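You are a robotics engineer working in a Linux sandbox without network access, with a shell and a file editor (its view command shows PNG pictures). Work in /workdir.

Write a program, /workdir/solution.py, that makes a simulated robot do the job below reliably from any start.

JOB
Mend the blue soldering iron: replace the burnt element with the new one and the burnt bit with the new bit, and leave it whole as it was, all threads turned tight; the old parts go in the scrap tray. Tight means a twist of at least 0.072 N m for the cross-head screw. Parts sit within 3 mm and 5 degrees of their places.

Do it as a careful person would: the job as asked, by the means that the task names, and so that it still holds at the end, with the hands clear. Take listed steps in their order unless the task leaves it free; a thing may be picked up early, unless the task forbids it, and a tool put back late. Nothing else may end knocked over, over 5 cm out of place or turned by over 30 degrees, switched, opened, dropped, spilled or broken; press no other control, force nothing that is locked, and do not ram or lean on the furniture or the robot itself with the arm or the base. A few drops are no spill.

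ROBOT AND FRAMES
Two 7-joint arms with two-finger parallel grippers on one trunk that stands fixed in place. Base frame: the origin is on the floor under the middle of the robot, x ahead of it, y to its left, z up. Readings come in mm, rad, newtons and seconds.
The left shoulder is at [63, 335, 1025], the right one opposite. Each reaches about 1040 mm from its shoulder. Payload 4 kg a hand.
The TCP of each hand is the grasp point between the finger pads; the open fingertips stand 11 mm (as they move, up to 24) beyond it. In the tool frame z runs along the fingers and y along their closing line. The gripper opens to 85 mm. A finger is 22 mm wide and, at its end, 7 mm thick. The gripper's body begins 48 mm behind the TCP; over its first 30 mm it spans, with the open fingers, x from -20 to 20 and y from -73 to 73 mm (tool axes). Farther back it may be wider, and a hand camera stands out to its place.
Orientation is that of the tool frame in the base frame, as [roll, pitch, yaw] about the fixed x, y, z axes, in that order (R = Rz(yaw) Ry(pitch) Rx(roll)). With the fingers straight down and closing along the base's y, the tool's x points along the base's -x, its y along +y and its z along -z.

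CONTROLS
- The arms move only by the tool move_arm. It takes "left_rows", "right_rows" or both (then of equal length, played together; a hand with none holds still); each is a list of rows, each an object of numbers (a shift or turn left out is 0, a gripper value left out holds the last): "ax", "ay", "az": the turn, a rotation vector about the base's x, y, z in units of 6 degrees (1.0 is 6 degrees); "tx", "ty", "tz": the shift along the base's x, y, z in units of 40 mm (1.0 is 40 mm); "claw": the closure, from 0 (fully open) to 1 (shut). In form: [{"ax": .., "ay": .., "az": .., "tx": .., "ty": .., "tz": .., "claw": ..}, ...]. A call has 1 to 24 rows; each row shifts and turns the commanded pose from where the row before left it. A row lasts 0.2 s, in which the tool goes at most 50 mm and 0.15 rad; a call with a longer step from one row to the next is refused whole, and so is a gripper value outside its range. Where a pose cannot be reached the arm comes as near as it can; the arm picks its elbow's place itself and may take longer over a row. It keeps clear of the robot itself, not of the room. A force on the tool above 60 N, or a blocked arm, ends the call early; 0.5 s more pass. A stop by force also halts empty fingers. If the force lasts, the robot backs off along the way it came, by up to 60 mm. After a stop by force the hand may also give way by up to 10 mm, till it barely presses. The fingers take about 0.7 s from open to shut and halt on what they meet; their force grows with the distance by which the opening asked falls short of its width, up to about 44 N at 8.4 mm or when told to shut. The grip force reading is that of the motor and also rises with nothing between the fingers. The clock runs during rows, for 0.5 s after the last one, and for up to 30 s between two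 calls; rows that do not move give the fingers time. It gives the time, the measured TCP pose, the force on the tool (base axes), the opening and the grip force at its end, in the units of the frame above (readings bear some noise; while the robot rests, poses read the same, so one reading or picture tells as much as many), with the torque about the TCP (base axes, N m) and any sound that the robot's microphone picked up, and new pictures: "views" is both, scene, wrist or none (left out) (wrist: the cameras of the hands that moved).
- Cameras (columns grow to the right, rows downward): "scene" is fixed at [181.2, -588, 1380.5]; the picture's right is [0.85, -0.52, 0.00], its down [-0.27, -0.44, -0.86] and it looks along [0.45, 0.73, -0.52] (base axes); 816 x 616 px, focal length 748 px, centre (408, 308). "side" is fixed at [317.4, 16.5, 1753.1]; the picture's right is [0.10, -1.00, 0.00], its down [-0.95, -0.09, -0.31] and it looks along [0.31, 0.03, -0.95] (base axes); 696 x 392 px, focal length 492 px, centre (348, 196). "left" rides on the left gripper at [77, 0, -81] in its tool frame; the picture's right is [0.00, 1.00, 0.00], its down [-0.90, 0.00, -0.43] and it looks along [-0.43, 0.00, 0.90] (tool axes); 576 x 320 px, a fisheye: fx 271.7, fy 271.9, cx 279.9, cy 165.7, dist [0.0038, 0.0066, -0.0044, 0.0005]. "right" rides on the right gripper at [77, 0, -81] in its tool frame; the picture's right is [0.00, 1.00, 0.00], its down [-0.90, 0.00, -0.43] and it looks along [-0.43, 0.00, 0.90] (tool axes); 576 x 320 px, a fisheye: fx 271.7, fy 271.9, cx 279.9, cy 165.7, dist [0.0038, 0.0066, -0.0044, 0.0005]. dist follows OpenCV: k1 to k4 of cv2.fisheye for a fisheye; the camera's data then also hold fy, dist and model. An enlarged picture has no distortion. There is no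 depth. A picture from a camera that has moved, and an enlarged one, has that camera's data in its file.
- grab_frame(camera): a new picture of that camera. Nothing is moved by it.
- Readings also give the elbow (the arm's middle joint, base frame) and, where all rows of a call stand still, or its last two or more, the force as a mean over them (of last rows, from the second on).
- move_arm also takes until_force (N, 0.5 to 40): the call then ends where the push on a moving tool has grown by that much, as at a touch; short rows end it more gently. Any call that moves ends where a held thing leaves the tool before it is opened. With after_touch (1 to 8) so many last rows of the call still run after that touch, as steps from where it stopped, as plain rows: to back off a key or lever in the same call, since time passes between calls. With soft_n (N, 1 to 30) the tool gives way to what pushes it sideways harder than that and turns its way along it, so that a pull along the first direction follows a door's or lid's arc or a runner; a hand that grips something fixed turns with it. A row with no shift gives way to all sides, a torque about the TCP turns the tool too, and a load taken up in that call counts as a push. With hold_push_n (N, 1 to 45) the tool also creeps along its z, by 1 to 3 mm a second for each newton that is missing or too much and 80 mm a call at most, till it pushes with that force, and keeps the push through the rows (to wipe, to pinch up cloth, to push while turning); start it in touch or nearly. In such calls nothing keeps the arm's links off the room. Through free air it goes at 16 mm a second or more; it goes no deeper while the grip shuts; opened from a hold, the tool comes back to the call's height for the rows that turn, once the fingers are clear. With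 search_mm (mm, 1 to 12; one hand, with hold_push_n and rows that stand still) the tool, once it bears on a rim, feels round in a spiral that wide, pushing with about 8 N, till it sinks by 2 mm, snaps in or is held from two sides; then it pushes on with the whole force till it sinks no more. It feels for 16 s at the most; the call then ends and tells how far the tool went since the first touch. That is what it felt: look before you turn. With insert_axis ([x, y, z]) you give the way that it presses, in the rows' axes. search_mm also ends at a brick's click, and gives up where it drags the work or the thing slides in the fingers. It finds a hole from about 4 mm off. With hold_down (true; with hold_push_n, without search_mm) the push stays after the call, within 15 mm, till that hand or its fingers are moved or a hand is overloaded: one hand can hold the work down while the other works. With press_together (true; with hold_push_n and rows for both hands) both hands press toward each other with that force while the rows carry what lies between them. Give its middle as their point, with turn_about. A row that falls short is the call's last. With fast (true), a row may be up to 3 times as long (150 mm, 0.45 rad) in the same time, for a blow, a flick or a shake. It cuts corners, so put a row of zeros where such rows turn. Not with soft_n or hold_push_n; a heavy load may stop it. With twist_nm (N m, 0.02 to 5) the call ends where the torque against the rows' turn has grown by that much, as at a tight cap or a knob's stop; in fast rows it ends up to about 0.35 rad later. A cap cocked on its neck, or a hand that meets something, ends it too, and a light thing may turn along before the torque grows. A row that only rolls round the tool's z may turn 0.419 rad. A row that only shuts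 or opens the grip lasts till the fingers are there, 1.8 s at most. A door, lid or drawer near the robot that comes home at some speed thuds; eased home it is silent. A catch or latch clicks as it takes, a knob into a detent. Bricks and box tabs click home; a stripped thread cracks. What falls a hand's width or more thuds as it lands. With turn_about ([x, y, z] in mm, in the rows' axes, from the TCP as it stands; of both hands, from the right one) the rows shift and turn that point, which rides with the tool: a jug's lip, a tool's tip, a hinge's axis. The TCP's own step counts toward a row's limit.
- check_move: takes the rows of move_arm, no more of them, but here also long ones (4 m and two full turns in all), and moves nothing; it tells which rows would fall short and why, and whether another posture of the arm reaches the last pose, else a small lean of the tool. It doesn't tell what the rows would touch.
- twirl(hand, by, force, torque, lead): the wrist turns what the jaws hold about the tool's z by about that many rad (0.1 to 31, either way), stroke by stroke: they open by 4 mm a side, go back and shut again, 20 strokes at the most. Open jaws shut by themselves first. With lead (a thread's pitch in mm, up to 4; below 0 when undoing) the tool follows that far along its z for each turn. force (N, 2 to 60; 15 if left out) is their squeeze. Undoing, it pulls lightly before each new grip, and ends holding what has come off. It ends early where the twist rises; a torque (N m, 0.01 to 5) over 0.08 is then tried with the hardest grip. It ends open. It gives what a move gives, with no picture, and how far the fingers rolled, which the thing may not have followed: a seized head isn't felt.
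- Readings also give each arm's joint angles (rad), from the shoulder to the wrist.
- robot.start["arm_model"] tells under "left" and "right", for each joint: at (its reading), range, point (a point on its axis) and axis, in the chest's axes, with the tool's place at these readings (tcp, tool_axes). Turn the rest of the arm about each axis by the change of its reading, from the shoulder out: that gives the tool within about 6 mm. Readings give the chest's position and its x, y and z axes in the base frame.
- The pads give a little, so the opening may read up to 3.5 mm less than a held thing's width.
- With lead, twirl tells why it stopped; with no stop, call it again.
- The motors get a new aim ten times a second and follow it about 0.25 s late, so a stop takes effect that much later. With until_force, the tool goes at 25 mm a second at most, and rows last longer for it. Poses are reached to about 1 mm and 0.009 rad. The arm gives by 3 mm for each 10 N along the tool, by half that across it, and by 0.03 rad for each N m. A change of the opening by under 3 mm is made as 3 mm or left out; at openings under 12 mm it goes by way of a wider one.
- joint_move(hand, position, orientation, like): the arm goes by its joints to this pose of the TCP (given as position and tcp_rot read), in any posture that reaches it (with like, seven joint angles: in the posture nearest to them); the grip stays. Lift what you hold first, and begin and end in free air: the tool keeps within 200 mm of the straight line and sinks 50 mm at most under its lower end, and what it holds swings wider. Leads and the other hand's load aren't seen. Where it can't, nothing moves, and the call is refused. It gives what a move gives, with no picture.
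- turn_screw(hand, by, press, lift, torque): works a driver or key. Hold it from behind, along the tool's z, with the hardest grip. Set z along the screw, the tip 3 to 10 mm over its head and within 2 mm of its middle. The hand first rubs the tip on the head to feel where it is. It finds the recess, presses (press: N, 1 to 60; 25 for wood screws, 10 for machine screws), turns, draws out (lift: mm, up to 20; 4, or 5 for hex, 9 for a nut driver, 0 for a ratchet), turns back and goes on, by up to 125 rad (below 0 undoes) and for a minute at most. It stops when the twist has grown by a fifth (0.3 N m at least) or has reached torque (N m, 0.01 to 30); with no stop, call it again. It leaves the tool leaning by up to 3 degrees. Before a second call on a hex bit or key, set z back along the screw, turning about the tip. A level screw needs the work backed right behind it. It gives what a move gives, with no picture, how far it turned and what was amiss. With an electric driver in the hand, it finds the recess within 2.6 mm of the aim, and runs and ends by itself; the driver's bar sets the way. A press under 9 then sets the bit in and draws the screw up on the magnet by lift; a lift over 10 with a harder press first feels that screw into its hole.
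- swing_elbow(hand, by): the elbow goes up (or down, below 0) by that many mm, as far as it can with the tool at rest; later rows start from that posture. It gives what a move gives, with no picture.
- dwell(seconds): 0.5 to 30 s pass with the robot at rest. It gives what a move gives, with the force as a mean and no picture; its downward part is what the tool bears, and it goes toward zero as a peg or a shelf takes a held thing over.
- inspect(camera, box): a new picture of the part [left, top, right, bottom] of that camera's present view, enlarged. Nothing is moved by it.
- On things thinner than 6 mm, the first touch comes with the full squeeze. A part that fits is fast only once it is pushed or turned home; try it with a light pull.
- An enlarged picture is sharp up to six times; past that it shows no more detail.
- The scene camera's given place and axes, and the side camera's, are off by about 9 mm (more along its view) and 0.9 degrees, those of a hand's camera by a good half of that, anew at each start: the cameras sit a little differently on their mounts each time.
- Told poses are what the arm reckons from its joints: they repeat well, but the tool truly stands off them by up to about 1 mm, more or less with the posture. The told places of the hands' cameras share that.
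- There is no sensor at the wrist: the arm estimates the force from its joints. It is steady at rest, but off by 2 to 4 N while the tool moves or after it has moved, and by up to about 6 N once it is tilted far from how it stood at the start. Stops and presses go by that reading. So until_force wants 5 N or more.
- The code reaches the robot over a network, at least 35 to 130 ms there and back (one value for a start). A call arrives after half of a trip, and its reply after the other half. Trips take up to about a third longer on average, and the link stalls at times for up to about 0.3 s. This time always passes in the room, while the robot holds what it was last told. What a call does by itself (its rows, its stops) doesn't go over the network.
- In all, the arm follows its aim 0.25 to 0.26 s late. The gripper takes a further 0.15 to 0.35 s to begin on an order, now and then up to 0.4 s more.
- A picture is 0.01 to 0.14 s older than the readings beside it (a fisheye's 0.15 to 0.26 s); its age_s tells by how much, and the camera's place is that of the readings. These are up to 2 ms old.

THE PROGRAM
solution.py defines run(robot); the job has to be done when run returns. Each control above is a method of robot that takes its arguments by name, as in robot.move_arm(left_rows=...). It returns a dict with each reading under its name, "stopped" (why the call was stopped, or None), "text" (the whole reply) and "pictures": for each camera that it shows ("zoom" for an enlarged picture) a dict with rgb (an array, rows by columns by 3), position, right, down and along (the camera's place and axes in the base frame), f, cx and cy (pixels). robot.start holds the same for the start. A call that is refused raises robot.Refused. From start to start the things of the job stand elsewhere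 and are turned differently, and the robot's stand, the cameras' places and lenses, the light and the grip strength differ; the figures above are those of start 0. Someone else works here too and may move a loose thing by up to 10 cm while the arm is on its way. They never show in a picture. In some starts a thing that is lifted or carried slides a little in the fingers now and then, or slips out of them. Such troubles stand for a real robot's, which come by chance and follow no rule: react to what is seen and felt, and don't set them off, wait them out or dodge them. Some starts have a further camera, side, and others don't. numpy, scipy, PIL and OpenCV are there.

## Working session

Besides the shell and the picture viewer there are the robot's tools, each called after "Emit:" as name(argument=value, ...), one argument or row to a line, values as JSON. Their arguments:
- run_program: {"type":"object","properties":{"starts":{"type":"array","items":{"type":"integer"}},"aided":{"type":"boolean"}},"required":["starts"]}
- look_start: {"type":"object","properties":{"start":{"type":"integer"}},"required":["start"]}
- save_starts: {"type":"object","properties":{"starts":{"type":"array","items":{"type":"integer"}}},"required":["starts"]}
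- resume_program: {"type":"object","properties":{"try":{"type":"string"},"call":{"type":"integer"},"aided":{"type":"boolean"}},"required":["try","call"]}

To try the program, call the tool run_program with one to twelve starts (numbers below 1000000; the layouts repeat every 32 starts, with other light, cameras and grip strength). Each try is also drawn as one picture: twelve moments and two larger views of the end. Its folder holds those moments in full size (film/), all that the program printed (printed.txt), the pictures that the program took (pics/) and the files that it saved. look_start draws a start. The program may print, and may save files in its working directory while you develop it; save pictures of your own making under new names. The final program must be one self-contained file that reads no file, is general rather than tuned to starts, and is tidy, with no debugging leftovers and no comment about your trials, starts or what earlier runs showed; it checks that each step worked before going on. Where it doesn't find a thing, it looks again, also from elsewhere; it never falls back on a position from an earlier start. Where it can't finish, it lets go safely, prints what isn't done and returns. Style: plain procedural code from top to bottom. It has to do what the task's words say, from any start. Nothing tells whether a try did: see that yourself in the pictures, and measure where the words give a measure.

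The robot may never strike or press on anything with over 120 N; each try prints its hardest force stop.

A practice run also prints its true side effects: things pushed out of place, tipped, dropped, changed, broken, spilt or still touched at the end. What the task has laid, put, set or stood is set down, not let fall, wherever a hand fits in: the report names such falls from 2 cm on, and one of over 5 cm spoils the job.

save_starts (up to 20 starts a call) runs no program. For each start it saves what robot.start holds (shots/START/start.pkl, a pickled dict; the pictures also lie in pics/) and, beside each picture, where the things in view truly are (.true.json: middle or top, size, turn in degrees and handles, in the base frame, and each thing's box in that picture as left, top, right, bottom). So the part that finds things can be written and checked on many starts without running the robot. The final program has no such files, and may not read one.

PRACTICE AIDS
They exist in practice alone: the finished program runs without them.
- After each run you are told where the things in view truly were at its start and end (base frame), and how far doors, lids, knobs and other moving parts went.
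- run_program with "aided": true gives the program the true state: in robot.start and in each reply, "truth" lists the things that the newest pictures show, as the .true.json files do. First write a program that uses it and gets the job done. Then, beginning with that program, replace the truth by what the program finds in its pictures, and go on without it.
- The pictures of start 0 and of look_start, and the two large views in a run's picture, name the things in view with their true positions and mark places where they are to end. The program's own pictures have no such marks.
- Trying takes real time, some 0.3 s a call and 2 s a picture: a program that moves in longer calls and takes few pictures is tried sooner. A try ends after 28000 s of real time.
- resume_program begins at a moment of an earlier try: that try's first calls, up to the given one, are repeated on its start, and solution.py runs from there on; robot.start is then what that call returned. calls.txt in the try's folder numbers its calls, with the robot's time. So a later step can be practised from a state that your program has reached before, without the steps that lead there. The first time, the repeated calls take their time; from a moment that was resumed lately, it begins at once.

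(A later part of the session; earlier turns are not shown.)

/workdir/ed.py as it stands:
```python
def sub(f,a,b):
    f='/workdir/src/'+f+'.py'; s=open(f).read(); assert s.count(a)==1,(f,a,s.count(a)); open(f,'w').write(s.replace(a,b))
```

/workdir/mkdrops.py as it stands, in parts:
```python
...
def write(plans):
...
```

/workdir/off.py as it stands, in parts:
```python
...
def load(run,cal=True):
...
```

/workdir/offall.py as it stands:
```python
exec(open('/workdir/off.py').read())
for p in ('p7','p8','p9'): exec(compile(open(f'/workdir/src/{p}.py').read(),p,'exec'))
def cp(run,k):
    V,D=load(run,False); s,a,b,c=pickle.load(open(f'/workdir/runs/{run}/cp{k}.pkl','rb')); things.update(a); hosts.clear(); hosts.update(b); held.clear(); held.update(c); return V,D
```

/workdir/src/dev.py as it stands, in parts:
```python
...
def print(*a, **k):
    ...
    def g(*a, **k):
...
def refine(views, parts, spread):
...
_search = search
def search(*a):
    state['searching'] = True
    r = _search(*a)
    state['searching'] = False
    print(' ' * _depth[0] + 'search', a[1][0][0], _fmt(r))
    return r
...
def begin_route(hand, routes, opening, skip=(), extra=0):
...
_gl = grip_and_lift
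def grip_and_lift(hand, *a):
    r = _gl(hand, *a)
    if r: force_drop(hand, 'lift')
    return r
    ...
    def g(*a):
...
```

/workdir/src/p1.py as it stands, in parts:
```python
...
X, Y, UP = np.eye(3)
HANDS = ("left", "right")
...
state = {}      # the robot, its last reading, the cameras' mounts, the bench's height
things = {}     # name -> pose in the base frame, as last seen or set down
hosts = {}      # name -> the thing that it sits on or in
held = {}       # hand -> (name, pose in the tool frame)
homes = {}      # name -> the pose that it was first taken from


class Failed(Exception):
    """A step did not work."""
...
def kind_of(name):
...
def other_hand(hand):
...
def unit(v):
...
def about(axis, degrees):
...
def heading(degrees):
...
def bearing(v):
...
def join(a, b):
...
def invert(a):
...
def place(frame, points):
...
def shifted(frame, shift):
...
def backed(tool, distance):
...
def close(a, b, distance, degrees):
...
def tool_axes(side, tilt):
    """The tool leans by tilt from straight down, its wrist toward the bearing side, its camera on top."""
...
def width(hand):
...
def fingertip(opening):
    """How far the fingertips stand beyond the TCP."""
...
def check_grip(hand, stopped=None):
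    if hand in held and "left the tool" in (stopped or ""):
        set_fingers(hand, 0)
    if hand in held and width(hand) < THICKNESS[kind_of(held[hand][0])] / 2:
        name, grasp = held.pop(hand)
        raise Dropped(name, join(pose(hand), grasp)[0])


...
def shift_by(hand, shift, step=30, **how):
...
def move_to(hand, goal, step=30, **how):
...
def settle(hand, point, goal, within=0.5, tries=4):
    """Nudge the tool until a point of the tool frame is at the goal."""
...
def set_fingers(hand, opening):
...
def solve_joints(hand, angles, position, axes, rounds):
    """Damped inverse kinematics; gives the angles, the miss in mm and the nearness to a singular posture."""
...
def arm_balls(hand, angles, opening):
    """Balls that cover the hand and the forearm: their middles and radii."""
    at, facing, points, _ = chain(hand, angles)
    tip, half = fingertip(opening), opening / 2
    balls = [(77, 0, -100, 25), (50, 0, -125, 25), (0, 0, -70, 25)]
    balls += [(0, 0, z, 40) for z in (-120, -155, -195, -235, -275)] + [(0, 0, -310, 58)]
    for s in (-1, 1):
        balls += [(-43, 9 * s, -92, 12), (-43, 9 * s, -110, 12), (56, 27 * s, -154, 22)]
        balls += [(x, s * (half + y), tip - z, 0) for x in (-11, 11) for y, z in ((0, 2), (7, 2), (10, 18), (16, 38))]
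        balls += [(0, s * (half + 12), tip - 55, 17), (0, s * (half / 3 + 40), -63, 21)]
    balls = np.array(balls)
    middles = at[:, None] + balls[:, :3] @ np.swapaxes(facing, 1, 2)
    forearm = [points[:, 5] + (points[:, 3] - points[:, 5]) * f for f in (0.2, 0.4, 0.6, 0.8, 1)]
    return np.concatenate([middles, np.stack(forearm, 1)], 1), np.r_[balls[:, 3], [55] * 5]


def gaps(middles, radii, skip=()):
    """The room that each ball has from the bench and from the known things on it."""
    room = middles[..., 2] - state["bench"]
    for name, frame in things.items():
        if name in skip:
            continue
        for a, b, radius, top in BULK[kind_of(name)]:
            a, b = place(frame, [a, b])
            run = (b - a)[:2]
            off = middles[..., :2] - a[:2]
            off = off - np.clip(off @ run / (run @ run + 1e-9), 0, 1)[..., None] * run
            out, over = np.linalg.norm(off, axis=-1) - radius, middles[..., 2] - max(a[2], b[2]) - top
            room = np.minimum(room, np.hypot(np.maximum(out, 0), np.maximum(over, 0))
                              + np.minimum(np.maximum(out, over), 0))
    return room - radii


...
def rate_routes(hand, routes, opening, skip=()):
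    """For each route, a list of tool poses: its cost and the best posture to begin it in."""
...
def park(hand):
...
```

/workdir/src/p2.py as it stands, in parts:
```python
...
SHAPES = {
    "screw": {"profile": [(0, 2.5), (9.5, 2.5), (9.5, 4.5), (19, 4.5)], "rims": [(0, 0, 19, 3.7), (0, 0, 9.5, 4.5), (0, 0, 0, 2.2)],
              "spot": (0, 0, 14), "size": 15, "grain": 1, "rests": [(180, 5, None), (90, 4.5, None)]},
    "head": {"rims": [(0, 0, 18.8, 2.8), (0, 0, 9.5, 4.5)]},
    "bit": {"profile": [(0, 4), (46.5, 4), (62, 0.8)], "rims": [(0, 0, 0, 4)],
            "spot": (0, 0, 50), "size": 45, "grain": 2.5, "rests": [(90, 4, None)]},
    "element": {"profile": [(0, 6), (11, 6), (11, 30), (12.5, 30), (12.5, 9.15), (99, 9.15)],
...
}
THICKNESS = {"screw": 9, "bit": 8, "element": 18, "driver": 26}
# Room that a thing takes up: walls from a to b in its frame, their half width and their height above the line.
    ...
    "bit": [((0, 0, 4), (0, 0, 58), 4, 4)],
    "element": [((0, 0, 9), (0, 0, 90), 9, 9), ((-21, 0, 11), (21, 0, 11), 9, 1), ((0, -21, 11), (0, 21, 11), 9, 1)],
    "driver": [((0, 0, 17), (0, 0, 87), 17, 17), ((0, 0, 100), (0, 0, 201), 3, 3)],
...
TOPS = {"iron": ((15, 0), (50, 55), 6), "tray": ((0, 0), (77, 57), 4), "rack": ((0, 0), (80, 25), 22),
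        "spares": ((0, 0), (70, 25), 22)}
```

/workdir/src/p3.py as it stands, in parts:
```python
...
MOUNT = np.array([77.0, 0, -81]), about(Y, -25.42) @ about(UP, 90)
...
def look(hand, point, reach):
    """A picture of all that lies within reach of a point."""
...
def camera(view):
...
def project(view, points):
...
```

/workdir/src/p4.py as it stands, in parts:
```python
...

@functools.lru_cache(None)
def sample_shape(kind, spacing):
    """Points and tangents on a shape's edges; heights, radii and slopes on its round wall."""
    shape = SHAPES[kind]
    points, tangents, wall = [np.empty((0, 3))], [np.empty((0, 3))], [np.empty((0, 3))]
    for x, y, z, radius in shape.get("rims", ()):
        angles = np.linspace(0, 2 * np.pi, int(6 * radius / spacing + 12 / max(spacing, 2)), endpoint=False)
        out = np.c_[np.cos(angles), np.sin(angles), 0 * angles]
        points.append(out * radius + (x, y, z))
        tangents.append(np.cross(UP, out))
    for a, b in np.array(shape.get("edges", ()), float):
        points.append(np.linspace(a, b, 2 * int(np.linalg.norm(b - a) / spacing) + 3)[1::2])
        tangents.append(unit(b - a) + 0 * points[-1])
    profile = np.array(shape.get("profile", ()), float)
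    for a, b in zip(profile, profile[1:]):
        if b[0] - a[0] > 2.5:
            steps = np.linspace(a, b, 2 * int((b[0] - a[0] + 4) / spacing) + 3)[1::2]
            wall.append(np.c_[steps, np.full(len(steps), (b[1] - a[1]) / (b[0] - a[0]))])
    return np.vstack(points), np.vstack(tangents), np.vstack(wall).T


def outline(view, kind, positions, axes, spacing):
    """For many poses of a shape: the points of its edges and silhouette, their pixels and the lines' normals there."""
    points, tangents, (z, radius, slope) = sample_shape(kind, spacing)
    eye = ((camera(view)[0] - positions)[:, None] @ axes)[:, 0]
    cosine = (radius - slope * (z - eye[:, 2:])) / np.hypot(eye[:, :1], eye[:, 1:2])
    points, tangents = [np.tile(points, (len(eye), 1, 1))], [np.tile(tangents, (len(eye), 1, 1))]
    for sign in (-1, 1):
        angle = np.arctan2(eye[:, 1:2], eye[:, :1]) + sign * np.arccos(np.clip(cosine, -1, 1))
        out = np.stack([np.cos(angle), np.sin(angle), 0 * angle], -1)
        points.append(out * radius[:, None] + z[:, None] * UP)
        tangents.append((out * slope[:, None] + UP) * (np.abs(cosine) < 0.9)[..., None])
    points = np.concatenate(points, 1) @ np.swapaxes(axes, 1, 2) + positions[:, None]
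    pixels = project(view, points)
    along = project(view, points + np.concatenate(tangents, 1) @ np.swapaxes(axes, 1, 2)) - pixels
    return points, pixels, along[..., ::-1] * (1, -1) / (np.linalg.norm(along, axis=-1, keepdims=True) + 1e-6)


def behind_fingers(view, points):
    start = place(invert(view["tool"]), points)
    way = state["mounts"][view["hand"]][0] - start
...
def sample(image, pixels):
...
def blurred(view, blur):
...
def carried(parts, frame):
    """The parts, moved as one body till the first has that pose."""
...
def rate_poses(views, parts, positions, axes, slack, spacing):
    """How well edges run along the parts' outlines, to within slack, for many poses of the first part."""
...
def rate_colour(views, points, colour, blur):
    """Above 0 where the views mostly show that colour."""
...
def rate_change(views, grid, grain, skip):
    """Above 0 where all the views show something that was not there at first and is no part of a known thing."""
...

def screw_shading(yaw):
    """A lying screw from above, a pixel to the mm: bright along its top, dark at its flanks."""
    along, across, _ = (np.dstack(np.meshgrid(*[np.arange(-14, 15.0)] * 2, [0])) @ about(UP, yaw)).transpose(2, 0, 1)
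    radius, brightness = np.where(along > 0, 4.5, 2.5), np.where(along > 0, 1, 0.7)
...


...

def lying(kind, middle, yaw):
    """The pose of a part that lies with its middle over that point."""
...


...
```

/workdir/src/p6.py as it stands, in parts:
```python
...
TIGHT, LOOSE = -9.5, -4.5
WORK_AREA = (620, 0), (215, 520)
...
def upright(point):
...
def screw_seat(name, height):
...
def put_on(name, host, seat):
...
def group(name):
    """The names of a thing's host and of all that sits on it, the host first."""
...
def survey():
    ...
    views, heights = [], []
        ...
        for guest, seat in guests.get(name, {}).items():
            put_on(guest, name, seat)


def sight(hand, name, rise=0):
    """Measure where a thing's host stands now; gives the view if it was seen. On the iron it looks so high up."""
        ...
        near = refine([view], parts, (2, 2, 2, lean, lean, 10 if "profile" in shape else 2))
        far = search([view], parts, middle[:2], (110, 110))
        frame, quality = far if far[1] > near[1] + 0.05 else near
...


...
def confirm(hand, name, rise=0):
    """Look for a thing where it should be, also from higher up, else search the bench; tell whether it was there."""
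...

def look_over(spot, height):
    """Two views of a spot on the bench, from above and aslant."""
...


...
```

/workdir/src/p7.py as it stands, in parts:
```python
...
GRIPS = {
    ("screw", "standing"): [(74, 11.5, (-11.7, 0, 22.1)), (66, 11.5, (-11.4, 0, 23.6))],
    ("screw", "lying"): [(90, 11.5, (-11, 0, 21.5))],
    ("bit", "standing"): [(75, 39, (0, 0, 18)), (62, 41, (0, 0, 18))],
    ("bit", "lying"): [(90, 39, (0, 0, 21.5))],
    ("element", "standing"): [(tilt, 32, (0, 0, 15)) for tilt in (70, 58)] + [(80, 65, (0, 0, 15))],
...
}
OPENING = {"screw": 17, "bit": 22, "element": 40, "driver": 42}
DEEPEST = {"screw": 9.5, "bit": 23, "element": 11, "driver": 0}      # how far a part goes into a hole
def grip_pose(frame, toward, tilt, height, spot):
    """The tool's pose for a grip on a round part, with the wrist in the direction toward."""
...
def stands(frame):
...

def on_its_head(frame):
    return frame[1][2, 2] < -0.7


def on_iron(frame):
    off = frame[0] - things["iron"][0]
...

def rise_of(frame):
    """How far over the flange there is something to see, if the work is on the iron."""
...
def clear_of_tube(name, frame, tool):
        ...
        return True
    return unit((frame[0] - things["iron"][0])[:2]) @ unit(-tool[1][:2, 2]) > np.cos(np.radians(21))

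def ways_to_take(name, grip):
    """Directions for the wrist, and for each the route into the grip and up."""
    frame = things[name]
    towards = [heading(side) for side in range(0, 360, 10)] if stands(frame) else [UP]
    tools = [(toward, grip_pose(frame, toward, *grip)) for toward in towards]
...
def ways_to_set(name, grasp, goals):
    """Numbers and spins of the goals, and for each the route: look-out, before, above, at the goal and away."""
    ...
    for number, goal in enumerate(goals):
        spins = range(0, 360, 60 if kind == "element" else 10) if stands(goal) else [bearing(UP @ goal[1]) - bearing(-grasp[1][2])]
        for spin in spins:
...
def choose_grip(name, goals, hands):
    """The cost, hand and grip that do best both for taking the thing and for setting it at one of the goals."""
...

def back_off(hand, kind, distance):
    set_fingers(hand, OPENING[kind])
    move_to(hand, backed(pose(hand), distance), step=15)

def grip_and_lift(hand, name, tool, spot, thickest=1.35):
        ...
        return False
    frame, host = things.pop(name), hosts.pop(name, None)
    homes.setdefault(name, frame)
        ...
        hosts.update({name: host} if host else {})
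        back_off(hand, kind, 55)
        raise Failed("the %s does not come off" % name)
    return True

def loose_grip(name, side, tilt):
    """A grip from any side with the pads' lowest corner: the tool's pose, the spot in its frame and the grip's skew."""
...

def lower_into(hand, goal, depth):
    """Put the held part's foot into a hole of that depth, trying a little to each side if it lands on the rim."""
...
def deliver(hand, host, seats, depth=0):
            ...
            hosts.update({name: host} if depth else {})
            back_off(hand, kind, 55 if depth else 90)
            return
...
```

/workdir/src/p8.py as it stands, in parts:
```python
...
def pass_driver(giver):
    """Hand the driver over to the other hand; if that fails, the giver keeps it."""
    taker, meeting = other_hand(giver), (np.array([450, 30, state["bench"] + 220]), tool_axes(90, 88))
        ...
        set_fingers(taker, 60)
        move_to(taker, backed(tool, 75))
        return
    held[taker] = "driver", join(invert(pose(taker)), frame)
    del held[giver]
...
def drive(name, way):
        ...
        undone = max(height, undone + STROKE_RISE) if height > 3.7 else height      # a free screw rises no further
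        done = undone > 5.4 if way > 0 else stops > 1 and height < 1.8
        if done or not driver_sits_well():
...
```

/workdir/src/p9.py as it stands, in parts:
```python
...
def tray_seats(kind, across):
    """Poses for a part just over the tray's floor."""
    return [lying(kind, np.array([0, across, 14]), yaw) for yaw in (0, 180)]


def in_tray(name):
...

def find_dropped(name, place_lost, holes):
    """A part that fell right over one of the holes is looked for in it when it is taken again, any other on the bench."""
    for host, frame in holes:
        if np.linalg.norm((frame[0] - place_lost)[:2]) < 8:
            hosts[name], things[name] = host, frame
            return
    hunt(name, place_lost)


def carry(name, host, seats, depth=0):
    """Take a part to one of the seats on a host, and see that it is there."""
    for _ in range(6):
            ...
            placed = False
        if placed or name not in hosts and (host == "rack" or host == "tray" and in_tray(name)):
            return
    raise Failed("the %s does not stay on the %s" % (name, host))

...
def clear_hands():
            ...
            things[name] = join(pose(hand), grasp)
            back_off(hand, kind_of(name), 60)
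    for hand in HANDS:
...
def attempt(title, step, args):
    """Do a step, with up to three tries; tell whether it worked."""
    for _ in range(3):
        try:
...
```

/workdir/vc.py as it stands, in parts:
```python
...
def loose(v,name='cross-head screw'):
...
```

```bash
cd /workdir && python - <<'EOF'
exec(open('/workdir/offall.py').read())
V,D=cp('029_start6',8)
name='third screw'; goals=[join(things['iron'],screw_seat(name,LOOSE))]
for hand in HANDS:
  for grip in GRIPS['screw','standing']:
    tw,routes=ways_to_take(name,grip); grasp=join(invert(routes[0][1]),things[name])
    ch,rs=ways_to_set(name,grasp,goals); c,p=rate_routes(hand,rs,17,[name]); print(hand,grip,np.round(c).astype(int))
    b=c.argmin(); ang=p[b][None]
    for w in rs[b]:
        ang,miss,ease=solve_joints(hand,ang,w[0][None],w[1][None],20)
        m,r=arm_balls(hand,ang,17); g=(gaps(m,r,[name])-np.minimum(r,30)/3)[0]; print('    ',w[0],miss,ease,'room %.1f'%g.min(),g.argmin(),m[0,g.argmin()],ang[0])
EOF
```

```text
left (74, 11.5, (-11.7, 0, 22.1)) [5358 4794 3748 2049]
     [712.32 230.54 926.72] [112.99] [0.04] room -40.0 2 [673.04 117.87 916.12] [-0.01  1.64 -1.42  0.09  0.21  1.98  1.85]
     [714.07 221.69 930.49] [117.32] [0.04] room -32.7 2 [671.99 110.12 926.29] [ 0.01  1.62 -1.47  0.09  0.26  1.98  1.86]
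     [691.92 155.29 930.49] [2.68] [0.04] room 5.1 29 [674.38 133.44 934.85] [-0.17  1.6  -1.49  0.09  0.24  1.95  1.72]
     [691.92 155.29 906.99] [13.] [0.04] room 0.4 16 [683.79 123.07 911.52] [-0.16  1.63 -1.48  0.09  0.25  1.95  1.76]
     [708.65 205.44 922.15] [181.52] [0.04] room -1.6 18 [682.05 116.52 922.18] [-0.13  1.62 -1.52  0.09  0.3   1.98  1.82]
left (66, 11.5, (-11.4, 0, 23.6)) [5099 4463 3596 1738]
     [710.02 223.63 942.63] [71.21] [0.04] room -21.5 2 [680.72 139.35 918.25] [-0.03  1.59 -1.24  0.09  0.15  1.98  1.81]
     [713.72 220.65 933.16] [86.96] [0.04] room -30.6 2 [676.66 130.88 910.74] [-0.01  1.6  -1.27  0.09  0.18  1.98  1.83]
     [691.57 154.25 933.16] [0.] [0.1] room 4.9 29 [675.61 133.25 934.09] [-0.22  1.51 -1.29  0.26  0.15  1.83  1.71]
     [691.57 154.25 909.66] [0.] [0.1] room 4.9 29 [675.61 133.25 910.59] [-0.23  1.54 -1.28  0.27  0.16  1.81  1.73]
     [707.47 201.91 932.03] [44.36] [0.04] room -27.6 2 [679.11 133.5  920.05] [-0.02  1.59 -1.29  0.09  0.2   1.98  1.81]
right (74, 11.5, (-11.7, 0, 22.1)) [9285 9079 8629 8145]
     [712.32 230.54 926.72] [808.31] [0.02] room 0.7 8 [ 771.9  -241.41  864.74] [ 0.17  1.76  1.29  0.09 -2.99 -1.98  1.62]
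     [714.07 221.69 930.49] [794.51] [0.02] room -36.9 7 [ 741.91 -256.28  804.53] [ 0.2   1.84  1.21  0.09 -2.99 -1.98  1.52]
     [691.92 155.29 930.49] [706.44] [0.02] room -42.3 6 [ 725.36 -269.19  798.49] [ 0.24  1.85  1.17  0.09 -2.99 -1.98  1.46]
     [691.92 155.29 906.99] [707.41] [0.02] room -48.0 5 [ 701.83 -302.85  766.36] [ 0.25  1.89  1.15  0.09 -2.99 -1.98  1.41]
     [708.65 205.44 922.15] [771.95] [0.02] room -51.6 8 [ 741.88 -209.84  778.28] [ 0.22  1.88  1.17  0.09 -2.99 -1.98  1.46]
right (66, 11.5, (-11.4, 0, 23.6)) [8566 8880 8497 8144]
     [710.02 223.63 942.63] [752.02] [0.02] room -47.7 8 [ 755.45 -240.5   804.57] [ 0.17  1.84  1.12  0.09 -2.99 -1.98  1.48]
     [713.72 220.65 933.16] [743.38] [0.03] room -92.7 9 [ 640.26 -408.29  664.51] [ 0.22  1.94  1.04  0.09 -2.99 -1.98  1.37]
     [691.57 154.25 933.16] [687.17] [0.03] room -78.9 9 [ 655.95 -349.76  678.35] [ 0.3   1.9   0.98  0.09 -2.99 -1.98  1.31]
     [691.57 154.25 909.66] [687.03] [0.03] room -102.9 9 [ 643.11 -345.18  654.29] [ 0.31  1.94  0.96  0.09 -2.99 -1.98  1.27]
     [707.47 201.91 932.03] [750.26] [0.03] room -97.2 9 [ 644.15 -360.43  660.04] [ 0.29  1.93  0.99  0.09 -2.99 -1.98  1.31]
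```

```bash
cd /workdir && cat > t_r.py <<'EOF'
__name__='x'; exec(open('/workdir/vc.py').read())
def surface():
    prof=np.array([(0,0),(0,2.4),(9.5,2.4),(9.5,4.5),(18,4.5),(19,3.5),(19,2.8),(16,0)],float)
    out=np.array([heading(a) for a in range(0,360,5)]); P,N,Z=[],[],[]
    for a,b in zip(prof,prof[1:]):
        d=unit(b-a)
        for z,r in np.linspace(a,b,int(np.linalg.norm(b-a)/0.33)+2):
            P.append(out*r+(z-9.5)*UP); N.append(out*d[0]-d[1]*UP); Z.append(np.full(len(out),z<9.5 and d[0]>0))
    return np.vstack(P),np.vstack(N),np.hstack(Z)
SP,SN,ST=surface()
def render(axes,way,P):
    p=SP@axes.T; h=unit(way+UP); f=SN@axes.T@h
    f=np.where(ST,np.hypot(np.maximum(f,0),P[3]*axes[:,2]@h),f)
    light=np.clip((f-P[0])/(P[1]-P[0]),-P[2],1)*np.where(ST,P[4],1)
    o=np.argsort(p@way); c=np.clip(np.round(2*(p[o,:2]-np.outer(p[o,2],way[:2]/way[2]))+40.5),0,81).astype(int)
    im=np.zeros((82,82,2),np.float32); im[c[:,1],c[:,0]]=np.c_[light[o],np.ones(len(o))]
    im=cv2.resize(cv2.GaussianBlur(im,(0,0),P[5]),(41,41),interpolation=cv2.INTER_AREA)
    return im[...,0].copy(),cv2.dilate((im[...,1]>0.3).astype(np.uint8),cv2.getStructuringElement(cv2.MORPH_ELLIPSE,(P[6],P[6])))
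def feature(rgb,P): return (np.sqrt(rgb[...,2])-P[7]*np.sqrt(rgb[...,0])).astype(np.float32)
POSES=[(0,0,9.5),(180,0,9.5)]+[(90,y,4.5) for y in range(0,360,8)]
def scores(v,c,P,R=4,poses=POSES):
    g=np.dstack(np.meshgrid(*[np.arange(-20-R,21.0+R)]*2,[0]))+(c[0],c[1],c[2]); way=unit(camera(v)[0]-c); b=blurred(v,0.4*v['f']/np.linalg.norm(camera(v)[0]-c))
    fl={h:feature(sample(b,project(v,g+h*UP)),P) for h in (4.5,9.5)}
    out=[]
    for t,y,h in poses:
        im,m=render(about(UP,y)@about(Y,t),way,P); out.append(np.nan_to_num(cv2.matchTemplate(fl[h],im,cv2.TM_CCOEFF_NORMED,mask=m),posinf=0,neginf=0))
    return np.array(out)
def data():
    T,F=[],[]
    for run,lo,hi in (('029_start17',439,740),('029_start27',409,700),('028_start2',470,510)):
        V,D=load(run,False)
        for v in V:
            if not lo<=v['n']<=hi: continue
            h,w=v['rgb'].shape[:2]
            def vis(c):
                u=project(v,c); return 30<u[0]<w-30 and 30<u[1]<h-30 and np.linalg.norm(camera(v)[0]-c)<330 and not behind_fingers(v,np.array([c]))[0]
            for t in loose(v):
                if vis(np.array(t['centre'])) and v['n'] not in (513,480): T.append((v,dict(state),np.r_[t['centre'][:2],740],t))
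            for x in (-24,48):
              for y in (-40,40):
                c=place(v['things']['iron'],(x,y,-136))
                if vis(c) and len(F)<60 and v['n']%2: F.append((v,dict(state),c,None))
    return T,F
P0=[0.6,0.9,0.25,0.85,0.65,1.2,9,0.0]
def ev(P,T,F,show=False):
    r=[]
    for v,s,c,t in T+F:
        state.update(s); S=scores(v,c,P).max((1,2)); k={0:0,180:1}.get(t['tilt'],2) if t else None
        r.append((S[0],S[1],S[2:].max()))
        if show: print(v['n'],t and t['tilt'],np.round(r[-1],2),POSES[2+S[2:].argmax()][1],t and (t['yaw']+90)%180)
    r=np.array(r); ks=np.array([{0:0,180:1}.get(t['tilt'],2) for *_,t in T]); own=r[np.arange(len(T)),ks]
    print(P,'true',[np.round(np.percentile(own[ks==k],[0,50]),2) for k in range(3)],'false lying',np.round(np.percentile(r[len(T):,2],[50,100]),2),'confused',((r[:len(T)].argmax(1)==2)!=(ks==2)).sum())
if len(sys.argv)<2:
    T,F=data(); print(len(T),len(F)); ev(P0,T,F[::3],True)
    for i,vals in ((0,(.45,.7)),(1,(.8,.97)),(2,(0,.5)),(3,(.6,1)),(4,(.45,.9)),(5,(.8,2)),(6,(5,13)),(7,(.3,.6))):
        for x in vals: P=list(P0); P[i]=x; ev(P,T,F[::3])
EOF
time python t_r.py
```

```text
42 38
445 180 [0.69 0.75 0.72] 144 55.0
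447 180 [0.9  0.91 0.78] 232 55.0
451 180 [0.67 0.72 0.7 ] 144 55.0
468 180 [0.92 0.94 0.8 ] 136 48.0
470 180 [0.53 0.83 0.59] 112 48.0
511 180 [0.53 0.74 0.56] 224 58.0
521 180 [0.71 0.8  0.62] 32 58.0
671 180 [0.12 0.77 0.61] 24 58.0
723 89 [0.77 0.81 0.89] 216 36.0
723 180 [0.58 0.81 0.69] 296 58.0
725 89 [0.11 0.65 0.89] 208 36.0
732 89 [0.5  0.44 0.81] 208 36.0
415 0 [0.81 0.85 0.71] 272 114.0
419 0 [0.75 0.59 0.64] 32 114.0
421 0 [0.8  0.86 0.65] 328 114.0
423 0 [0.76 0.49 0.59] 40 114.0
446 0 [0.82 0.86 0.76] 280 114.0
448 0 [0.77 0.57 0.64] 32 114.0
479 0 [0.83 0.37 0.59] 264 114.0
490 0 [0.83 0.43 0.58] 264 114.0
575 0 [0.81 0.54 0.69] 264 114.0
592 89 [0.77 0.81 0.92] 272 88.0
594 89 [0.56 0.4  0.81] 272 88.0
600 89 [0.68 0.75 0.91] 264 88.0
623 89 [0.18 0.51 0.55] 296 118.0
632 89 [0.77 0.84 0.89] 296 118.0
643 89 [0.77 0.83 0.9 ] 304 123.0
657 89 [0.39 0.38 0.71] 320 135.0
659 89 [0.39 0.45 0.71] 320 135.0
661 89 [0.41 0.43 0.72] 320 135.0
667 89 [0.58 0.69 0.65] 312 135.0
669 89 [0.21 0.57 0.63] 312 135.0
674 89 [0.56 0.63 0.75] 312 135.0
679 89 [0.56 0.5  0.79] 320 135.0
686 89 [0.56 0.5  0.82] 320 134.0
694 89 [0.52 0.52 0.78] 312 133.0
474 89 [0.59 0.51 0.85] 160 163.0
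476 89 [0.59 0.54 0.81] 160 163.0
478 89 [0.58 0.64 0.82] 160 163.0
492 89 [0.39 0.52 0.6 ] 160 163.0
494 89 [0.43 0.56 0.61] 160 163.0
508 89 [0.29 0.67 0.87] 168 163.0
445 None [0.89 0.94 0.8 ] 272 None
445 None [0.08 0.11 0.24] 16 None
447 None [0.16 0.24 0.84] 312 None
597 None [ 0.24 -0.07  0.3 ] 296 None
671 None [0.46 0.39 0.67] 96 None
671 None [0.46 0.05 0.65] 64 None
723 None [0.11 0.68 0.79] 312 None
725 None [ 0.24 -0.11  0.51] 56 None
415 None [0.18 0.57 0.8 ] 312 None
419 None [0.28 0.46 0.6 ] 304 None
421 None [0.09 0.23 0.8 ] 216 None
423 None [ 0.33 -0.05  0.61] 256 None
567 None [0.15 0.1  0.32] 16 None
[0.6, 0.9, 0.25, 0.85, 0.65, 1.2, 9, 0.0] true [array([0.75, 0.81]), array([0.72, 0.8 ]), array([0.55, 0.81])] false lying [0.65 0.84] confused 1
[0.45, 0.9, 0.25, 0.85, 0.65, 1.2, 9, 0.0] true [array([0.79, 0.82]), array([0.73, 0.8 ]), array([0.49, 0.76])] false lying [0.67 0.85] confused 3
[0.7, 0.9, 0.25, 0.85, 0.65, 1.2, 9, 0.0] true [array([0.66, 0.73]), array([0.71, 0.79]), array([0.6 , 0.82])] false lying [0.63 0.8 ] confused 3
[0.6, 0.8, 0.25, 0.85, 0.65, 1.2, 9, 0.0] true [array([0.76, 0.8 ]), array([0.75, 0.81]), array([0.51, 0.77])] false lying [0.66 0.84] confused 2
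[0.6, 0.97, 0.25, 0.85, 0.65, 1.2, 9, 0.0] true [array([0.74, 0.8 ]), array([0.69, 0.79]), array([0.57, 0.81])] false lying [0.65 0.83] confused 3
[0.6, 0.9, 0, 0.85, 0.65, 1.2, 9, 0.0] true [array([0.77, 0.82]), array([0.67, 0.73]), array([0.48, 0.78])] false lying [0.66 0.85] confused 3
[0.6, 0.9, 0.5, 0.85, 0.65, 1.2, 9, 0.0] true [array([0.65, 0.78]), array([0.74, 0.8 ]), array([0.6, 0.8])] false lying [0.62 0.81] confused 1
[0.6, 0.9, 0.25, 0.6, 0.65, 1.2, 9, 0.0] true [array([0.71, 0.81]), array([0.54, 0.69]), array([0.55, 0.81])] false lying [0.65 0.84] confused 1
[0.6, 0.9, 0.25, 1, 0.65, 1.2, 9, 0.0] true [array([0.74, 0.8 ]), array([0.75, 0.81]), array([0.55, 0.8 ])] false lying [0.65 0.84] confused 1
[0.6, 0.9, 0.25, 0.85, 0.45, 1.2, 9, 0.0] true [array([0.75, 0.81]), array([0.67, 0.76]), array([0.56, 0.78])] false lying [0.71 0.89] confused 3
[0.6, 0.9, 0.25, 0.85, 0.9, 1.2, 9, 0.0] true [array([0.74, 0.8 ]), array([0.77, 0.81]), array([0.52, 0.78])] false lying [0.58 0.76] confused 4
[0.6, 0.9, 0.25, 0.85, 0.65, 0.8, 9, 0.0] true [array([0.72, 0.78]), array([0.7 , 0.78]), array([0.55, 0.8 ])] false lying [0.64 0.82] confused 1
[0.6, 0.9, 0.25, 0.85, 0.65, 2, 9, 0.0] true [array([0.78, 0.83]), array([0.76, 0.81]), array([0.53, 0.8 ])] false lying [0.65 0.85] confused 2
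[0.6, 0.9, 0.25, 0.85, 0.65, 1.2, 5, 0.0] true [array([0.79, 0.83]), array([0.73, 0.84]), array([0.63, 0.84])] false lying [0.71 0.83] confused 0
[0.6, 0.9, 0.25, 0.85, 0.65, 1.2, 13, 0.0] true [array([0.71, 0.75]), array([0.67, 0.72]), array([0.47, 0.73])] false lying [0.55 0.81] confused 1
[0.6, 0.9, 0.25, 0.85, 0.65, 1.2, 9, 0.3] true [array([0.74, 0.82]), array([0.75, 0.81]), array([0.58, 0.82])] false lying [0.67 0.84] confused 1
[0.6, 0.9, 0.25, 0.85, 0.65, 1.2, 9, 0.6] true [array([0.73, 0.81]), array([0.76, 0.81]), array([0.65, 0.83])] false lying [0.64 0.84] confused 0
real	1m38.567s
user	1m36.992s
sys	0m0.526s
```

```bash
cd /workdir && grep -ho "grip_and_lift  -> True w [0-9.]*" runs/028*/log.txt runs/029*/log.txt | sort | uniq -c && python - <<'EOF'
from ed import sub
import re
def cut(f,a,b,new):
    f='/workdir/src/'+f+'.py'; s=open(f).read(); i=s.index(a); j=s.index(b,i) if b else len(s); open(f,'w').write(s[:i]+new+s[j:])
# ---- p1
sub('p1','if hand in held and width(hand) < THICKNESS[kind_of(held[hand][0])] / 2:','if hand in held and width(hand) < 3:')
sub('p1','''for x in (-11, 11) for y, z in ((0, 2), (7, 2), (10, 18), (16, 38))]
''','''for x in (-11, 11) for y, z in ((0, 2), (7, 2), (10, 18), (16, 38))]
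        balls += [(x, s * half * share, tip - 2, 0) for x in (-11, 11) for share in (0.2, 0.5, 0.75)]      # between the fingers
''')
sub('p1','''def gaps(middles, radii, skip=()):
    """The room that each ball has from the bench and from the known things on it."""
    room = middles[..., 2] - state["bench"]
''','''def gaps(middles, radii, skip=(), bench=True):
    """The room that each ball has from the bench and from the known things on it."""
    room = middles[..., 2] - (state["bench"] if bench else 0)
''')
sub('p1','''homes = {}      # name -> the pose that it was first taken from
''','''homes = {}      # name -> the pose that it was first taken from
decoys = []     # places where something else looks like a small part
''')
# ---- p2
sub('p2','"rests": [(180, 5, None), (90, 4.5, None)]}','"rests": [(0, 14, None), (180, 5, None), (90, 4.5, None)]}')
sub('p2','"grain": 2.5, "rests": [(90, 4, None)]}','"grain": 2.5, "rests": [(0, 50, None), (90, 4, None)]}')
sub('p2','"driver": 26}','"driver": 27}')
sub('p2','"element": [((0, 0, 9), (0, 0, 90), 9, 9), ((-21, 0, 11), (21, 0, 11), 9, 1), ((0, -21, 11), (0, 21, 11), 9, 1)],',
 '"element": [((0, 0, 9), (0, 0, 90), 11, 9)] + [((0, 0, 11), 21 * heading(b) + 11 * UP, 9, 1) for b in range(0, 360, 45)],')
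# ---- p4
cut('p4','def screw_shading','def lying','''@functools.lru_cache(None)
def screw_surface():
    """Points on a screw, about its middle; their normals; and whether they are on the thread."""
    profile = np.array([(0, 0), (0, 2.4), (9.5, 2.4), (9.5, 4.5), (18, 4.5), (19, 3.5), (19, 2.8), (16, 0)])
    out = np.array([heading(degrees) for degrees in range(0, 360, 5)])
    rings = [(z, radius, *unit(b - a)) for a, b in zip(profile, profile[1:])
             for z, radius in np.linspace(a, b, int(3 * np.linalg.norm(b - a)) + 2)]
    z, radius, rise, spread = np.repeat(rings, len(out), 0).T[..., None]
    out = np.tile(out, (len(rings), 1))
    return out * radius + (z - 9.5) * UP, out * rise - spread * UP, ((z < 9.5) & (rise > 0)).ravel()


def screw_image(axes, way):
    """How grey a screw looks from a direction, cast on the level of its middle at a pixel to the mm; and its mask."""
    points, normals, thread = screw_surface()
    points, halfway = points @ axes.T, unit(way + UP) @ axes
    facing = normals @ halfway
    facing[thread] = np.hypot(np.maximum(facing[thread], 0), 0.9 * halfway[2])
    grey = np.clip((facing - 0.6) / 0.3, -0.25, 1) * np.where(thread, 0.72, 1)
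    order = np.argsort(points @ way)
    columns, rows = np.clip(2 * (points - np.outer(points[:, 2], way / way[2]))[order, :2] + 41, 0, 81).astype(int).T
    image = np.zeros((82, 82, 2), np.float32)
    image[rows, columns] = np.c_[grey[order], np.ones_like(grey)]
    image, cover = cv2.split(cv2.resize(cv2.GaussianBlur(image, (0, 0), 1.2), (41, 41), interpolation=cv2.INTER_AREA))
    return image, cv2.dilate((cover > 0.3).astype(np.uint8), cv2.getStructuringElement(cv2.MORPH_ELLIPSE, (9, 9)))


def match_screw(views, grid, free, skip):
    """The likeliest pose of a loose screw on the free places of a grid, and its quality.

    Its edges are too faint to go by: only the faces that mirror the ceiling are grey, the others mirror the bench.
    """
    trusts = [cv2.dilate(rate_change([view], grid + 2.5 * UP, 1, skip).astype(np.float32), np.ones((13, 13))) for view in views]
    inner, found = np.s_[20:-20, 20:-20], []
    for tilt, height, yaws in ((0, 9.5, [0]), (180, 9.5, [0]), (90, 4.5, range(0, 360, 6))):
        middles = grid + height * UP
        greys = [np.sqrt(sample(blurred(view, 1), project(view, middles))) @ np.float32((-0.6, 0, 1)) for view in views]
        for axes in (about(UP, yaw) @ about(Y, tilt) for yaw in yaws):
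            score = 0
            for view, grey, trust in zip(views, greys, trusts):
                image, mask = screw_image(axes, unit(camera(view)[0] - grid.mean((0, 1))))
                match = cv2.matchTemplate(grey, image, cv2.TM_CCOEFF_NORMED, mask=mask)
                score += np.where(np.abs(match) < 0.99, match, 0) * np.clip(trust / 0.2, 0, 1)[inner] * (free & (grey != 0))[inner]
            found.append(((middles[inner].reshape(-1, 3)[score.argmax()] - 9.5 * axes[:, 2], axes), score.max() / len(views) - 0.15))
    return max(found, key=lambda each: each[1])


''')
cut('p4','def lying','def search','')
cut('p4','def search',None,'''def search(views, parts, middle, reach, passed=()):
    """Find parts, the first of which rests on the bench within reach (x, y) of middle; gives its pose and the fit's quality.

    The places in passed and other known things of the same shape are passed over.
    """
    kind, shape = parts[0][0], SHAPES[parts[0][0]]
    spot, grain, found = np.array(shape["spot"], float), shape["grain"], [(None, 0)]
    itself = [name for name, frame in things.items() if frame is parts[0][1]]
    twins = [place(frame, spot) for name, frame in things.items() if kind_of(name) == kind and name not in itself]
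    grid = np.dstack(np.meshgrid(*[np.arange(m - r, m + r, grain) for m, r in zip(middle, reach)], [state["bench"]]))
    for name in TOPS.keys() & things.keys() if kind in THICKNESS else ():
        offset, half, top = TOPS[name]
        grid[(np.abs(place(invert(things[name]), grid)[..., :2] - offset) < half).all(2), 2] += top
    free = np.ones(grid.shape[:2], bool)
    for point in [*twins, *passed, *decoys * (grain < 3)]:
        free &= np.linalg.norm((grid - point)[..., :2], axis=2) > min(0.6 * shape["size"], 50)
    if kind == "screw":
        return match_screw(views, grid, free, itself)
    changed = rate_change(views, grid + 2.5 * UP, grain, itself)[free] if grain < 3 else None
    for tilt, height, colour in shape["rests"]:
        anchors = grid[free] + height * UP
        score = rate_colour(views, anchors, colour, grain / 3) if colour else changed
        if score is not None:
            anchors = anchors[np.argsort(-score)[:min(3000, (score > 0).sum())]]
        yaws = np.arange(0, 360, 100 * grain / shape["size"]) if colour or tilt == 90 else (0, 60)
        axes = np.tile([about(UP, yaw) @ about(Y, tilt) for yaw in yaws], (len(anchors), 1, 1))
        positions = np.repeat(anchors, len(yaws), 0) - axes @ spot
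        keep = np.argsort(-rate_poses(views, parts, positions, axes, grain, 4 * grain))[:900]
        positions, axes = positions[keep], axes[keep]
        score = rate_poses(views, parts, positions, axes, 0.8 * grain, grain)
        for _ in range(min(6, len(score))):
            guess = positions[score.argmax()], axes[score.argmax()]
            score[np.linalg.norm(positions - guess[0], axis=1) + 30 * np.linalg.norm(axes - guess[1], axis=(1, 2)) < 5 * grain] = -1e9
            near = sorted(views, key=lambda view: np.abs(project(view, place(guess, spot)) - (288, 230)).max())[:3]
            lean, spin = 3 * (tilt % 180 > 0), 15 if "profile" in shape else 3
            found.append(refine(near, carried(parts, guess), (grain / 1.5, grain / 1.5, 2, lean, lean, spin)))
    return max(found, key=lambda each: each[1])
''')
sub('p2',', "rests": [(0, 14, None), (180, 5, None), (90, 4.5, None)]}',', "rests": [(90, 4.5, None)]}')
# ---- p6
sub('p6','''            put_on(guest, name, seat)

''','''            put_on(guest, name, seat)
    decoys[:] = place(things["iron"], [(x, y, 0) for x in (-24, 48) for y in (-40, 40)])       # the stand's own screws

''')
sub('p6','far = search([view], parts, middle[:2], (110, 110))','far = search([view], parts, middle[:2], [min(3 * shape["size"], 110)] * 2)')
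cut('p6','def look_over',None,'''def look_over(spot, height, reach, tilts):
    """Views of all within reach of a spot on the bench; with the tool's tilt at 25 the camera looks straight down."""
    hand, target, views = HANDS[bool(spot[1] < 0)], np.array([*spot, state["bench"]]), []
    park(other_hand(hand))
    for tilt in tilts:
        routes = [[backed((target, tool_axes(side, tilt)), height + more)] for side in range(100, 280, 20) for more in (0, 60, 130)]
        eyes = np.array([place(tool, MOUNT[0]) for tool, in routes])
        hidden = np.min([gaps(target + share * (eyes - target), 0) for share in np.linspace(0.15, 0.8, 14)], 0) < 5
        with contextlib.suppress(NoWay):
            begin_route(hand, routes, width(hand), extra=np.arange(len(routes)) % 3 + 2 * hidden)
            if hand not in held and width(hand) < 80:
                set_fingers(hand, 85)
            views.append(look(hand, target, reach))
    return views


def sightings(parts, place_lost):
    """Look over the bench, from the place where a thing was lost outward, and closely at all that seems to be it."""
    shape, passed = SHAPES[parts[0][0]], []
    height, stride = (170, 130) if shape["grain"] < 3 else (270, 190)
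    spots = itertools.product(*[np.arange(middle - half + 50, middle + half, stride) for middle, half in zip(*WORK_AREA)])
    for spot in [place_lost[:2]] + sorted(spots, key=lambda spot: np.linalg.norm(spot - place_lost[:2])):
        views = look_over(spot, height, 200, [25])
        for _ in range(3 * len(views)):
            frame, quality = search(views, parts, spot, (200, 200), passed)
            if quality < 0.38:
                break
            passed.append(place(frame, shape["spot"]))
            closer = look_over(passed[-1][:2], height, shape["size"] + 45, [25, 55])
            if closer:
                yield search(closer, parts, passed[-1][:2], (40, 40))


def hunt(name, place_lost):
    """Find a thing anywhere on the bench."""
    hosts.pop(name, None)
    names, best = group(name), (None, 0.4)
    last_known = {each: things.pop(each) for each in names if each in things}
    parts = [(kind_of(each), last_known.get(each, upright(place_lost))) for each in names]
    for found in sightings(parts, place_lost):
        best = max(best, found, key=lambda each: each[1])
        if best[1] > 0.5:
            break
    if best[0] is None:
        things.update(last_known)
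        raise Failed("the %s was not found again" % name)
    things.update(zip(names, [own for _, own in carried(parts, best[0])]))
    for hand in HANDS:
        park(hand)
''')
# ---- p7
sub('p7','''OPENING = {''','''# Holds for a thing that is hard to get at: height on the part, thickness there and the fingers' skew against its axis.
HOLDS = {"screw": [(14, 9, 0), (9.5, 19, 90)], "bit": [(39, 8, 0), (12, 8, 0), (31, 62, 90)],
         "element": [(55, 18, 0), (32, 18, 0), (85, 18, 0)], "driver": [(86, 27, 0), (35, 33, 0), (125, 6, 0)]}
OPENING = {''')
cut('p7','def on_its_head','def on_iron','''def lies(frame):
    return abs(frame[1][2, 2]) < 0.7


''')
sub('p7','np.cos(np.radians(21))','np.cos(np.radians(35))')
sub('p7','for side in range(0, 360, 10)] if stands(frame)','for side in range(0, 360, 6)] if stands(frame)')
sub('p7','60 if kind == "element" else 10)','60 if kind == "element" else 6)')
cut('p7','def grip_and_lift','    frame, host = things.pop','''def grip_and_lift(hand, name, tool, spot, thinnest, thickest):
    """Move into the grip, shut the fingers and lift; tell whether the thing came along, else back off."""
    kind, opening = kind_of(name), width(hand)
    stopped = move_to(hand, backed(tool, 30)) or move_to(hand, backed(tool, 3), step=5, until_force=8)
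    if not stopped:
        settle(hand, spot, place(tool, spot), 0.7, 3)
        set_fingers(hand, 0)
    if stopped or not thinnest < width(hand) < thickest:
        back_off(hand, opening, 55)
        return False
''')
sub('p7','''        back_off(hand, kind, 55)
        raise Failed("the %s does not''','''        back_off(hand, opening, 55)
        raise Failed("the %s does not''')
sub('p7','''def back_off(hand, kind, distance):
    set_fingers(hand, OPENING[kind])
''','''def back_off(hand, opening, distance):
    set_fingers(hand, opening)
''')
cut('p7','def loose_grip','def lower_into','''def loose_grip(name, hold, side, tilt):
    """A grip with the pads' lowest corner: the tool's pose and the spot in its frame; side counts from a lying part's axis."""
    (height, thickness, skew), frame = hold, things[name]
    axes = tool_axes(side + lies(frame) * (bearing(frame[1][:, 2]) + skew), tilt)
    inset = (min(THICKNESS[kind_of(name)] / 2, 9) - 1) / np.abs(axes[2]).sum()
    spot = np.array([inset - 11, 0, fingertip(thickness) - inset])
    return (place(frame, (0, 0, height)) - axes @ spot, axes), spot


def set_in_the_open(hand, spot, tilt):
    """Set the held thing down on a free place that both hands reach; it is held at that spot of the tool frame."""
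    name, grasp = held[hand]
    body = place(grasp, np.linspace(0, SHAPES[kind_of(name)]["profile"][-1][0], 9)[:, None] * UP)
    options = []
    for x, y, side in itertools.product((480, 520, 560), range(-300, 301, 40), range(0, 360, 45)):
        axes = tool_axes(side, tilt)
        tool = np.array([x, y, state["bench"] + 12]) - axes @ spot, axes
        points = place(tool, body)
        room = min(gaps(points, 0, bench=False).min(), points[:, 0].min() - 390, 90)
        options.append((0.005 * abs(y) + 0.1 * (90 - room), tool))
    costs, tools = zip(*sorted(options, key=lambda each: each[0])[:60])
    tool = tools[begin_route(hand, [[shifted(tool, 80 * UP), tool] for tool in tools], width(hand) + 12, extra=np.array(costs))]
    shift_by(hand, -110 * UP, step=3, until_force=6)
    del held[hand]
    back_off(hand, width(hand) + 12, 90)
    hunt(name, place(tool, spot))


def lay_in_the_open(name):
    """Move a thing that is hard to get at to a free place, gripping it from whatever side there is room."""
    holds, sides, rated = HOLDS[kind_of(name)], list(itertools.product((0, 180), (0, 25, 45, 62))), []
    if not lies(things[name]):
        holds, sides = holds[:1], list(itertools.product(range(0, 360, 15), (45, 62)))
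    for hand, (rank, hold) in itertools.product(HANDS, enumerate(holds)):
        tools = [loose_grip(name, hold, *side)[0] for side in sides]
        routes = [[backed(tool, 55), tool, shifted(tool, 30 * UP)] for tool in tools]
        rated.append((rate_routes(hand, routes, hold[1] + 10, [name])[0].min() + 0.5 * rank, hand, hold, routes))
    _, hand, hold, routes = min(rated, key=lambda each: each[0])
    park(other_hand(hand))
    set_fingers(hand, hold[1] + 10)
    best = begin_route(hand, routes, hold[1] + 10, [name])
    if confirm(hand, name):
        (tool, spot), tilt = loose_grip(name, hold, *sides[best]), sides[best][1] * lies(things[name])
        if close(tool, routes[best][1], 5, 10) and grip_and_lift(hand, name, tool, spot, 3.5, hold[1] + 3):
            set_in_the_open(hand, spot, tilt)


def take(name, goals=(), hands=HANDS):
    """Find a thing, grip it and lift it clear; gives the hand."""
    kind = kind_of(name)
    if name not in things:
        hunt(name, np.array([*WORK_AREA[0], state["bench"]]))
    for misses in range(9):
        cost, hand, grip = choose_grip(name, goals, hands)
        loose = name not in hosts
        if cost > 15 and hosts.get(name) != "iron" or loose and (misses % 4 == 3 or kind == "screw" and not lies(things[name])):
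            lay_in_the_open(name)
            continue
        park(other_hand(hand))
        set_fingers(hand, OPENING[kind])
        towards, routes = ways_to_take(name, grip)
        best = begin_route(hand, routes, OPENING[kind], [name])
        if confirm(hand, name, rise_of(things[name])):
            tool = grip_pose(things[name], towards[best], *grip)
            if close(tool, routes[best][1], 10, 7) and grip_and_lift(hand, name, tool, grip[2], THICKNESS[kind] - 2.5, THICKNESS[kind] + 2.5):
                return hand
    raise Failed("the %s could not be taken" % name)


''')
sub('p7','back_off(hand, kind, 55 if depth else 90)','back_off(hand, OPENING[kind], 55 if depth else 90)')
# ---- p8
sub('p8','''; if that fails, the giver keeps it."""''','''."""''')
sub('p8','''        move_to(taker, backed(tool, 75))
        return
''','''        move_to(taker, backed(tool, 75))
        raise Failed("the driver could not be handed over")
''')
sub('p8','undone > 5.4','undone > 6.1')
# ---- p9
sub('p9','''    return [lying(kind, np.array([0, across, 14]), yaw) for yaw in (0, 180)]
''','''    (tilt, height, _), length = SHAPES[kind]["rests"][-1], SHAPES[kind]["profile"][-1][0]
    turns = [about(UP, yaw) @ about(Y, tilt) for yaw in (0, 180)]
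    return [((0, across, 14 + height) - axes @ (0, 0, length / 2), axes) for axes in turns]
''')
cut('p9','def find_dropped','def carry','''def find_dropped(name, place_lost, holes):
    """A part that fell near one of the holes is looked for there when it is taken again, any other on the bench."""
    distance, host, frame = min([(np.linalg.norm((frame[0] - place_lost)[:2]), host, frame) for host, frame in holes]
                                + [(90, None, None)], key=lambda each: each[0])
    if host:
        hosts[name], things[name] = host, frame
    else:
        hunt(name, place_lost)


''')
sub('p9','distance, host, frame = min(','_, host, frame = min(')
sub('p9','''        if placed or name not in hosts and (host == "rack" or host == "tray" and in_tray(name)):
            return
''','''        if placed or name not in hosts and host == ("tray" if in_tray(name) else "rack"):
            return
''')
sub('p9','back_off(hand, kind_of(name), 60)','back_off(hand, width(hand) + 12, 60)')
sub('p9','with up to three tries','with up to four tries')
sub('p9','''tell whether it worked."""
    for _ in range(3):''','''tell whether it worked."""
    for _ in range(4):''')
EOF
sed -n '/^def carry/,/^def take_out/p' src/p9.py
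```

```text
      3 grip_and_lift  -> True w 17.6
      2 grip_and_lift  -> True w 17.9
      8 grip_and_lift  -> True w 18.0
      1 grip_and_lift  -> True w 18.4
      2 grip_and_lift  -> True w 18.5
      1 grip_and_lift  -> True w 24.8
      2 grip_and_lift  -> True w 27.1
     12 grip_and_lift  -> True w 27.2
      1 grip_and_lift  -> True w 27.3
      1 grip_and_lift  -> True w 27.5
      2 grip_and_lift  -> True w 27.6
      1 grip_and_lift  -> True w 30.8
      3 grip_and_lift  -> True w 31.2
      3 grip_and_lift  -> True w 7.6
      1 grip_and_lift  -> True w 7.7
      1 grip_and_lift  -> True w 7.9
      3 grip_and_lift  -> True w 8.0
      2 grip_and_lift  -> True w 8.1
      3 grip_and_lift  -> True w 8.7
     37 grip_and_lift  -> True w 8.8
def carry(name, host, seats, depth=0):
    """Take a part to one of the seats on a host, and see that it is there."""
    for _ in range(6):
        holes = [(hosts[name], things[name])] if name in hosts else []
        try:
            hand = take(name, [join(things[host], seat) for seat in seats])
            deliver(hand, host, seats, depth)
            seat = things[name]
            if depth:
                placed = confirm(hand, name, rise_of(seat)) and things[name][0][2] < seat[0][2] + 1.8
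            else:
                placed = confirm(hand, host) and in_tray(name)
            park(hand)
        except Dropped as lost:
            find_dropped(*lost.args, holes + [(host, join(things[host], seats[0]))] * bool(depth))
            placed = False
        if placed or name not in hosts and host == ("tray" if in_tray(name) else "rack"):
            return
    raise Failed("the %s does not stay on the %s" % (name, host))


def take_out(name, hole):
```

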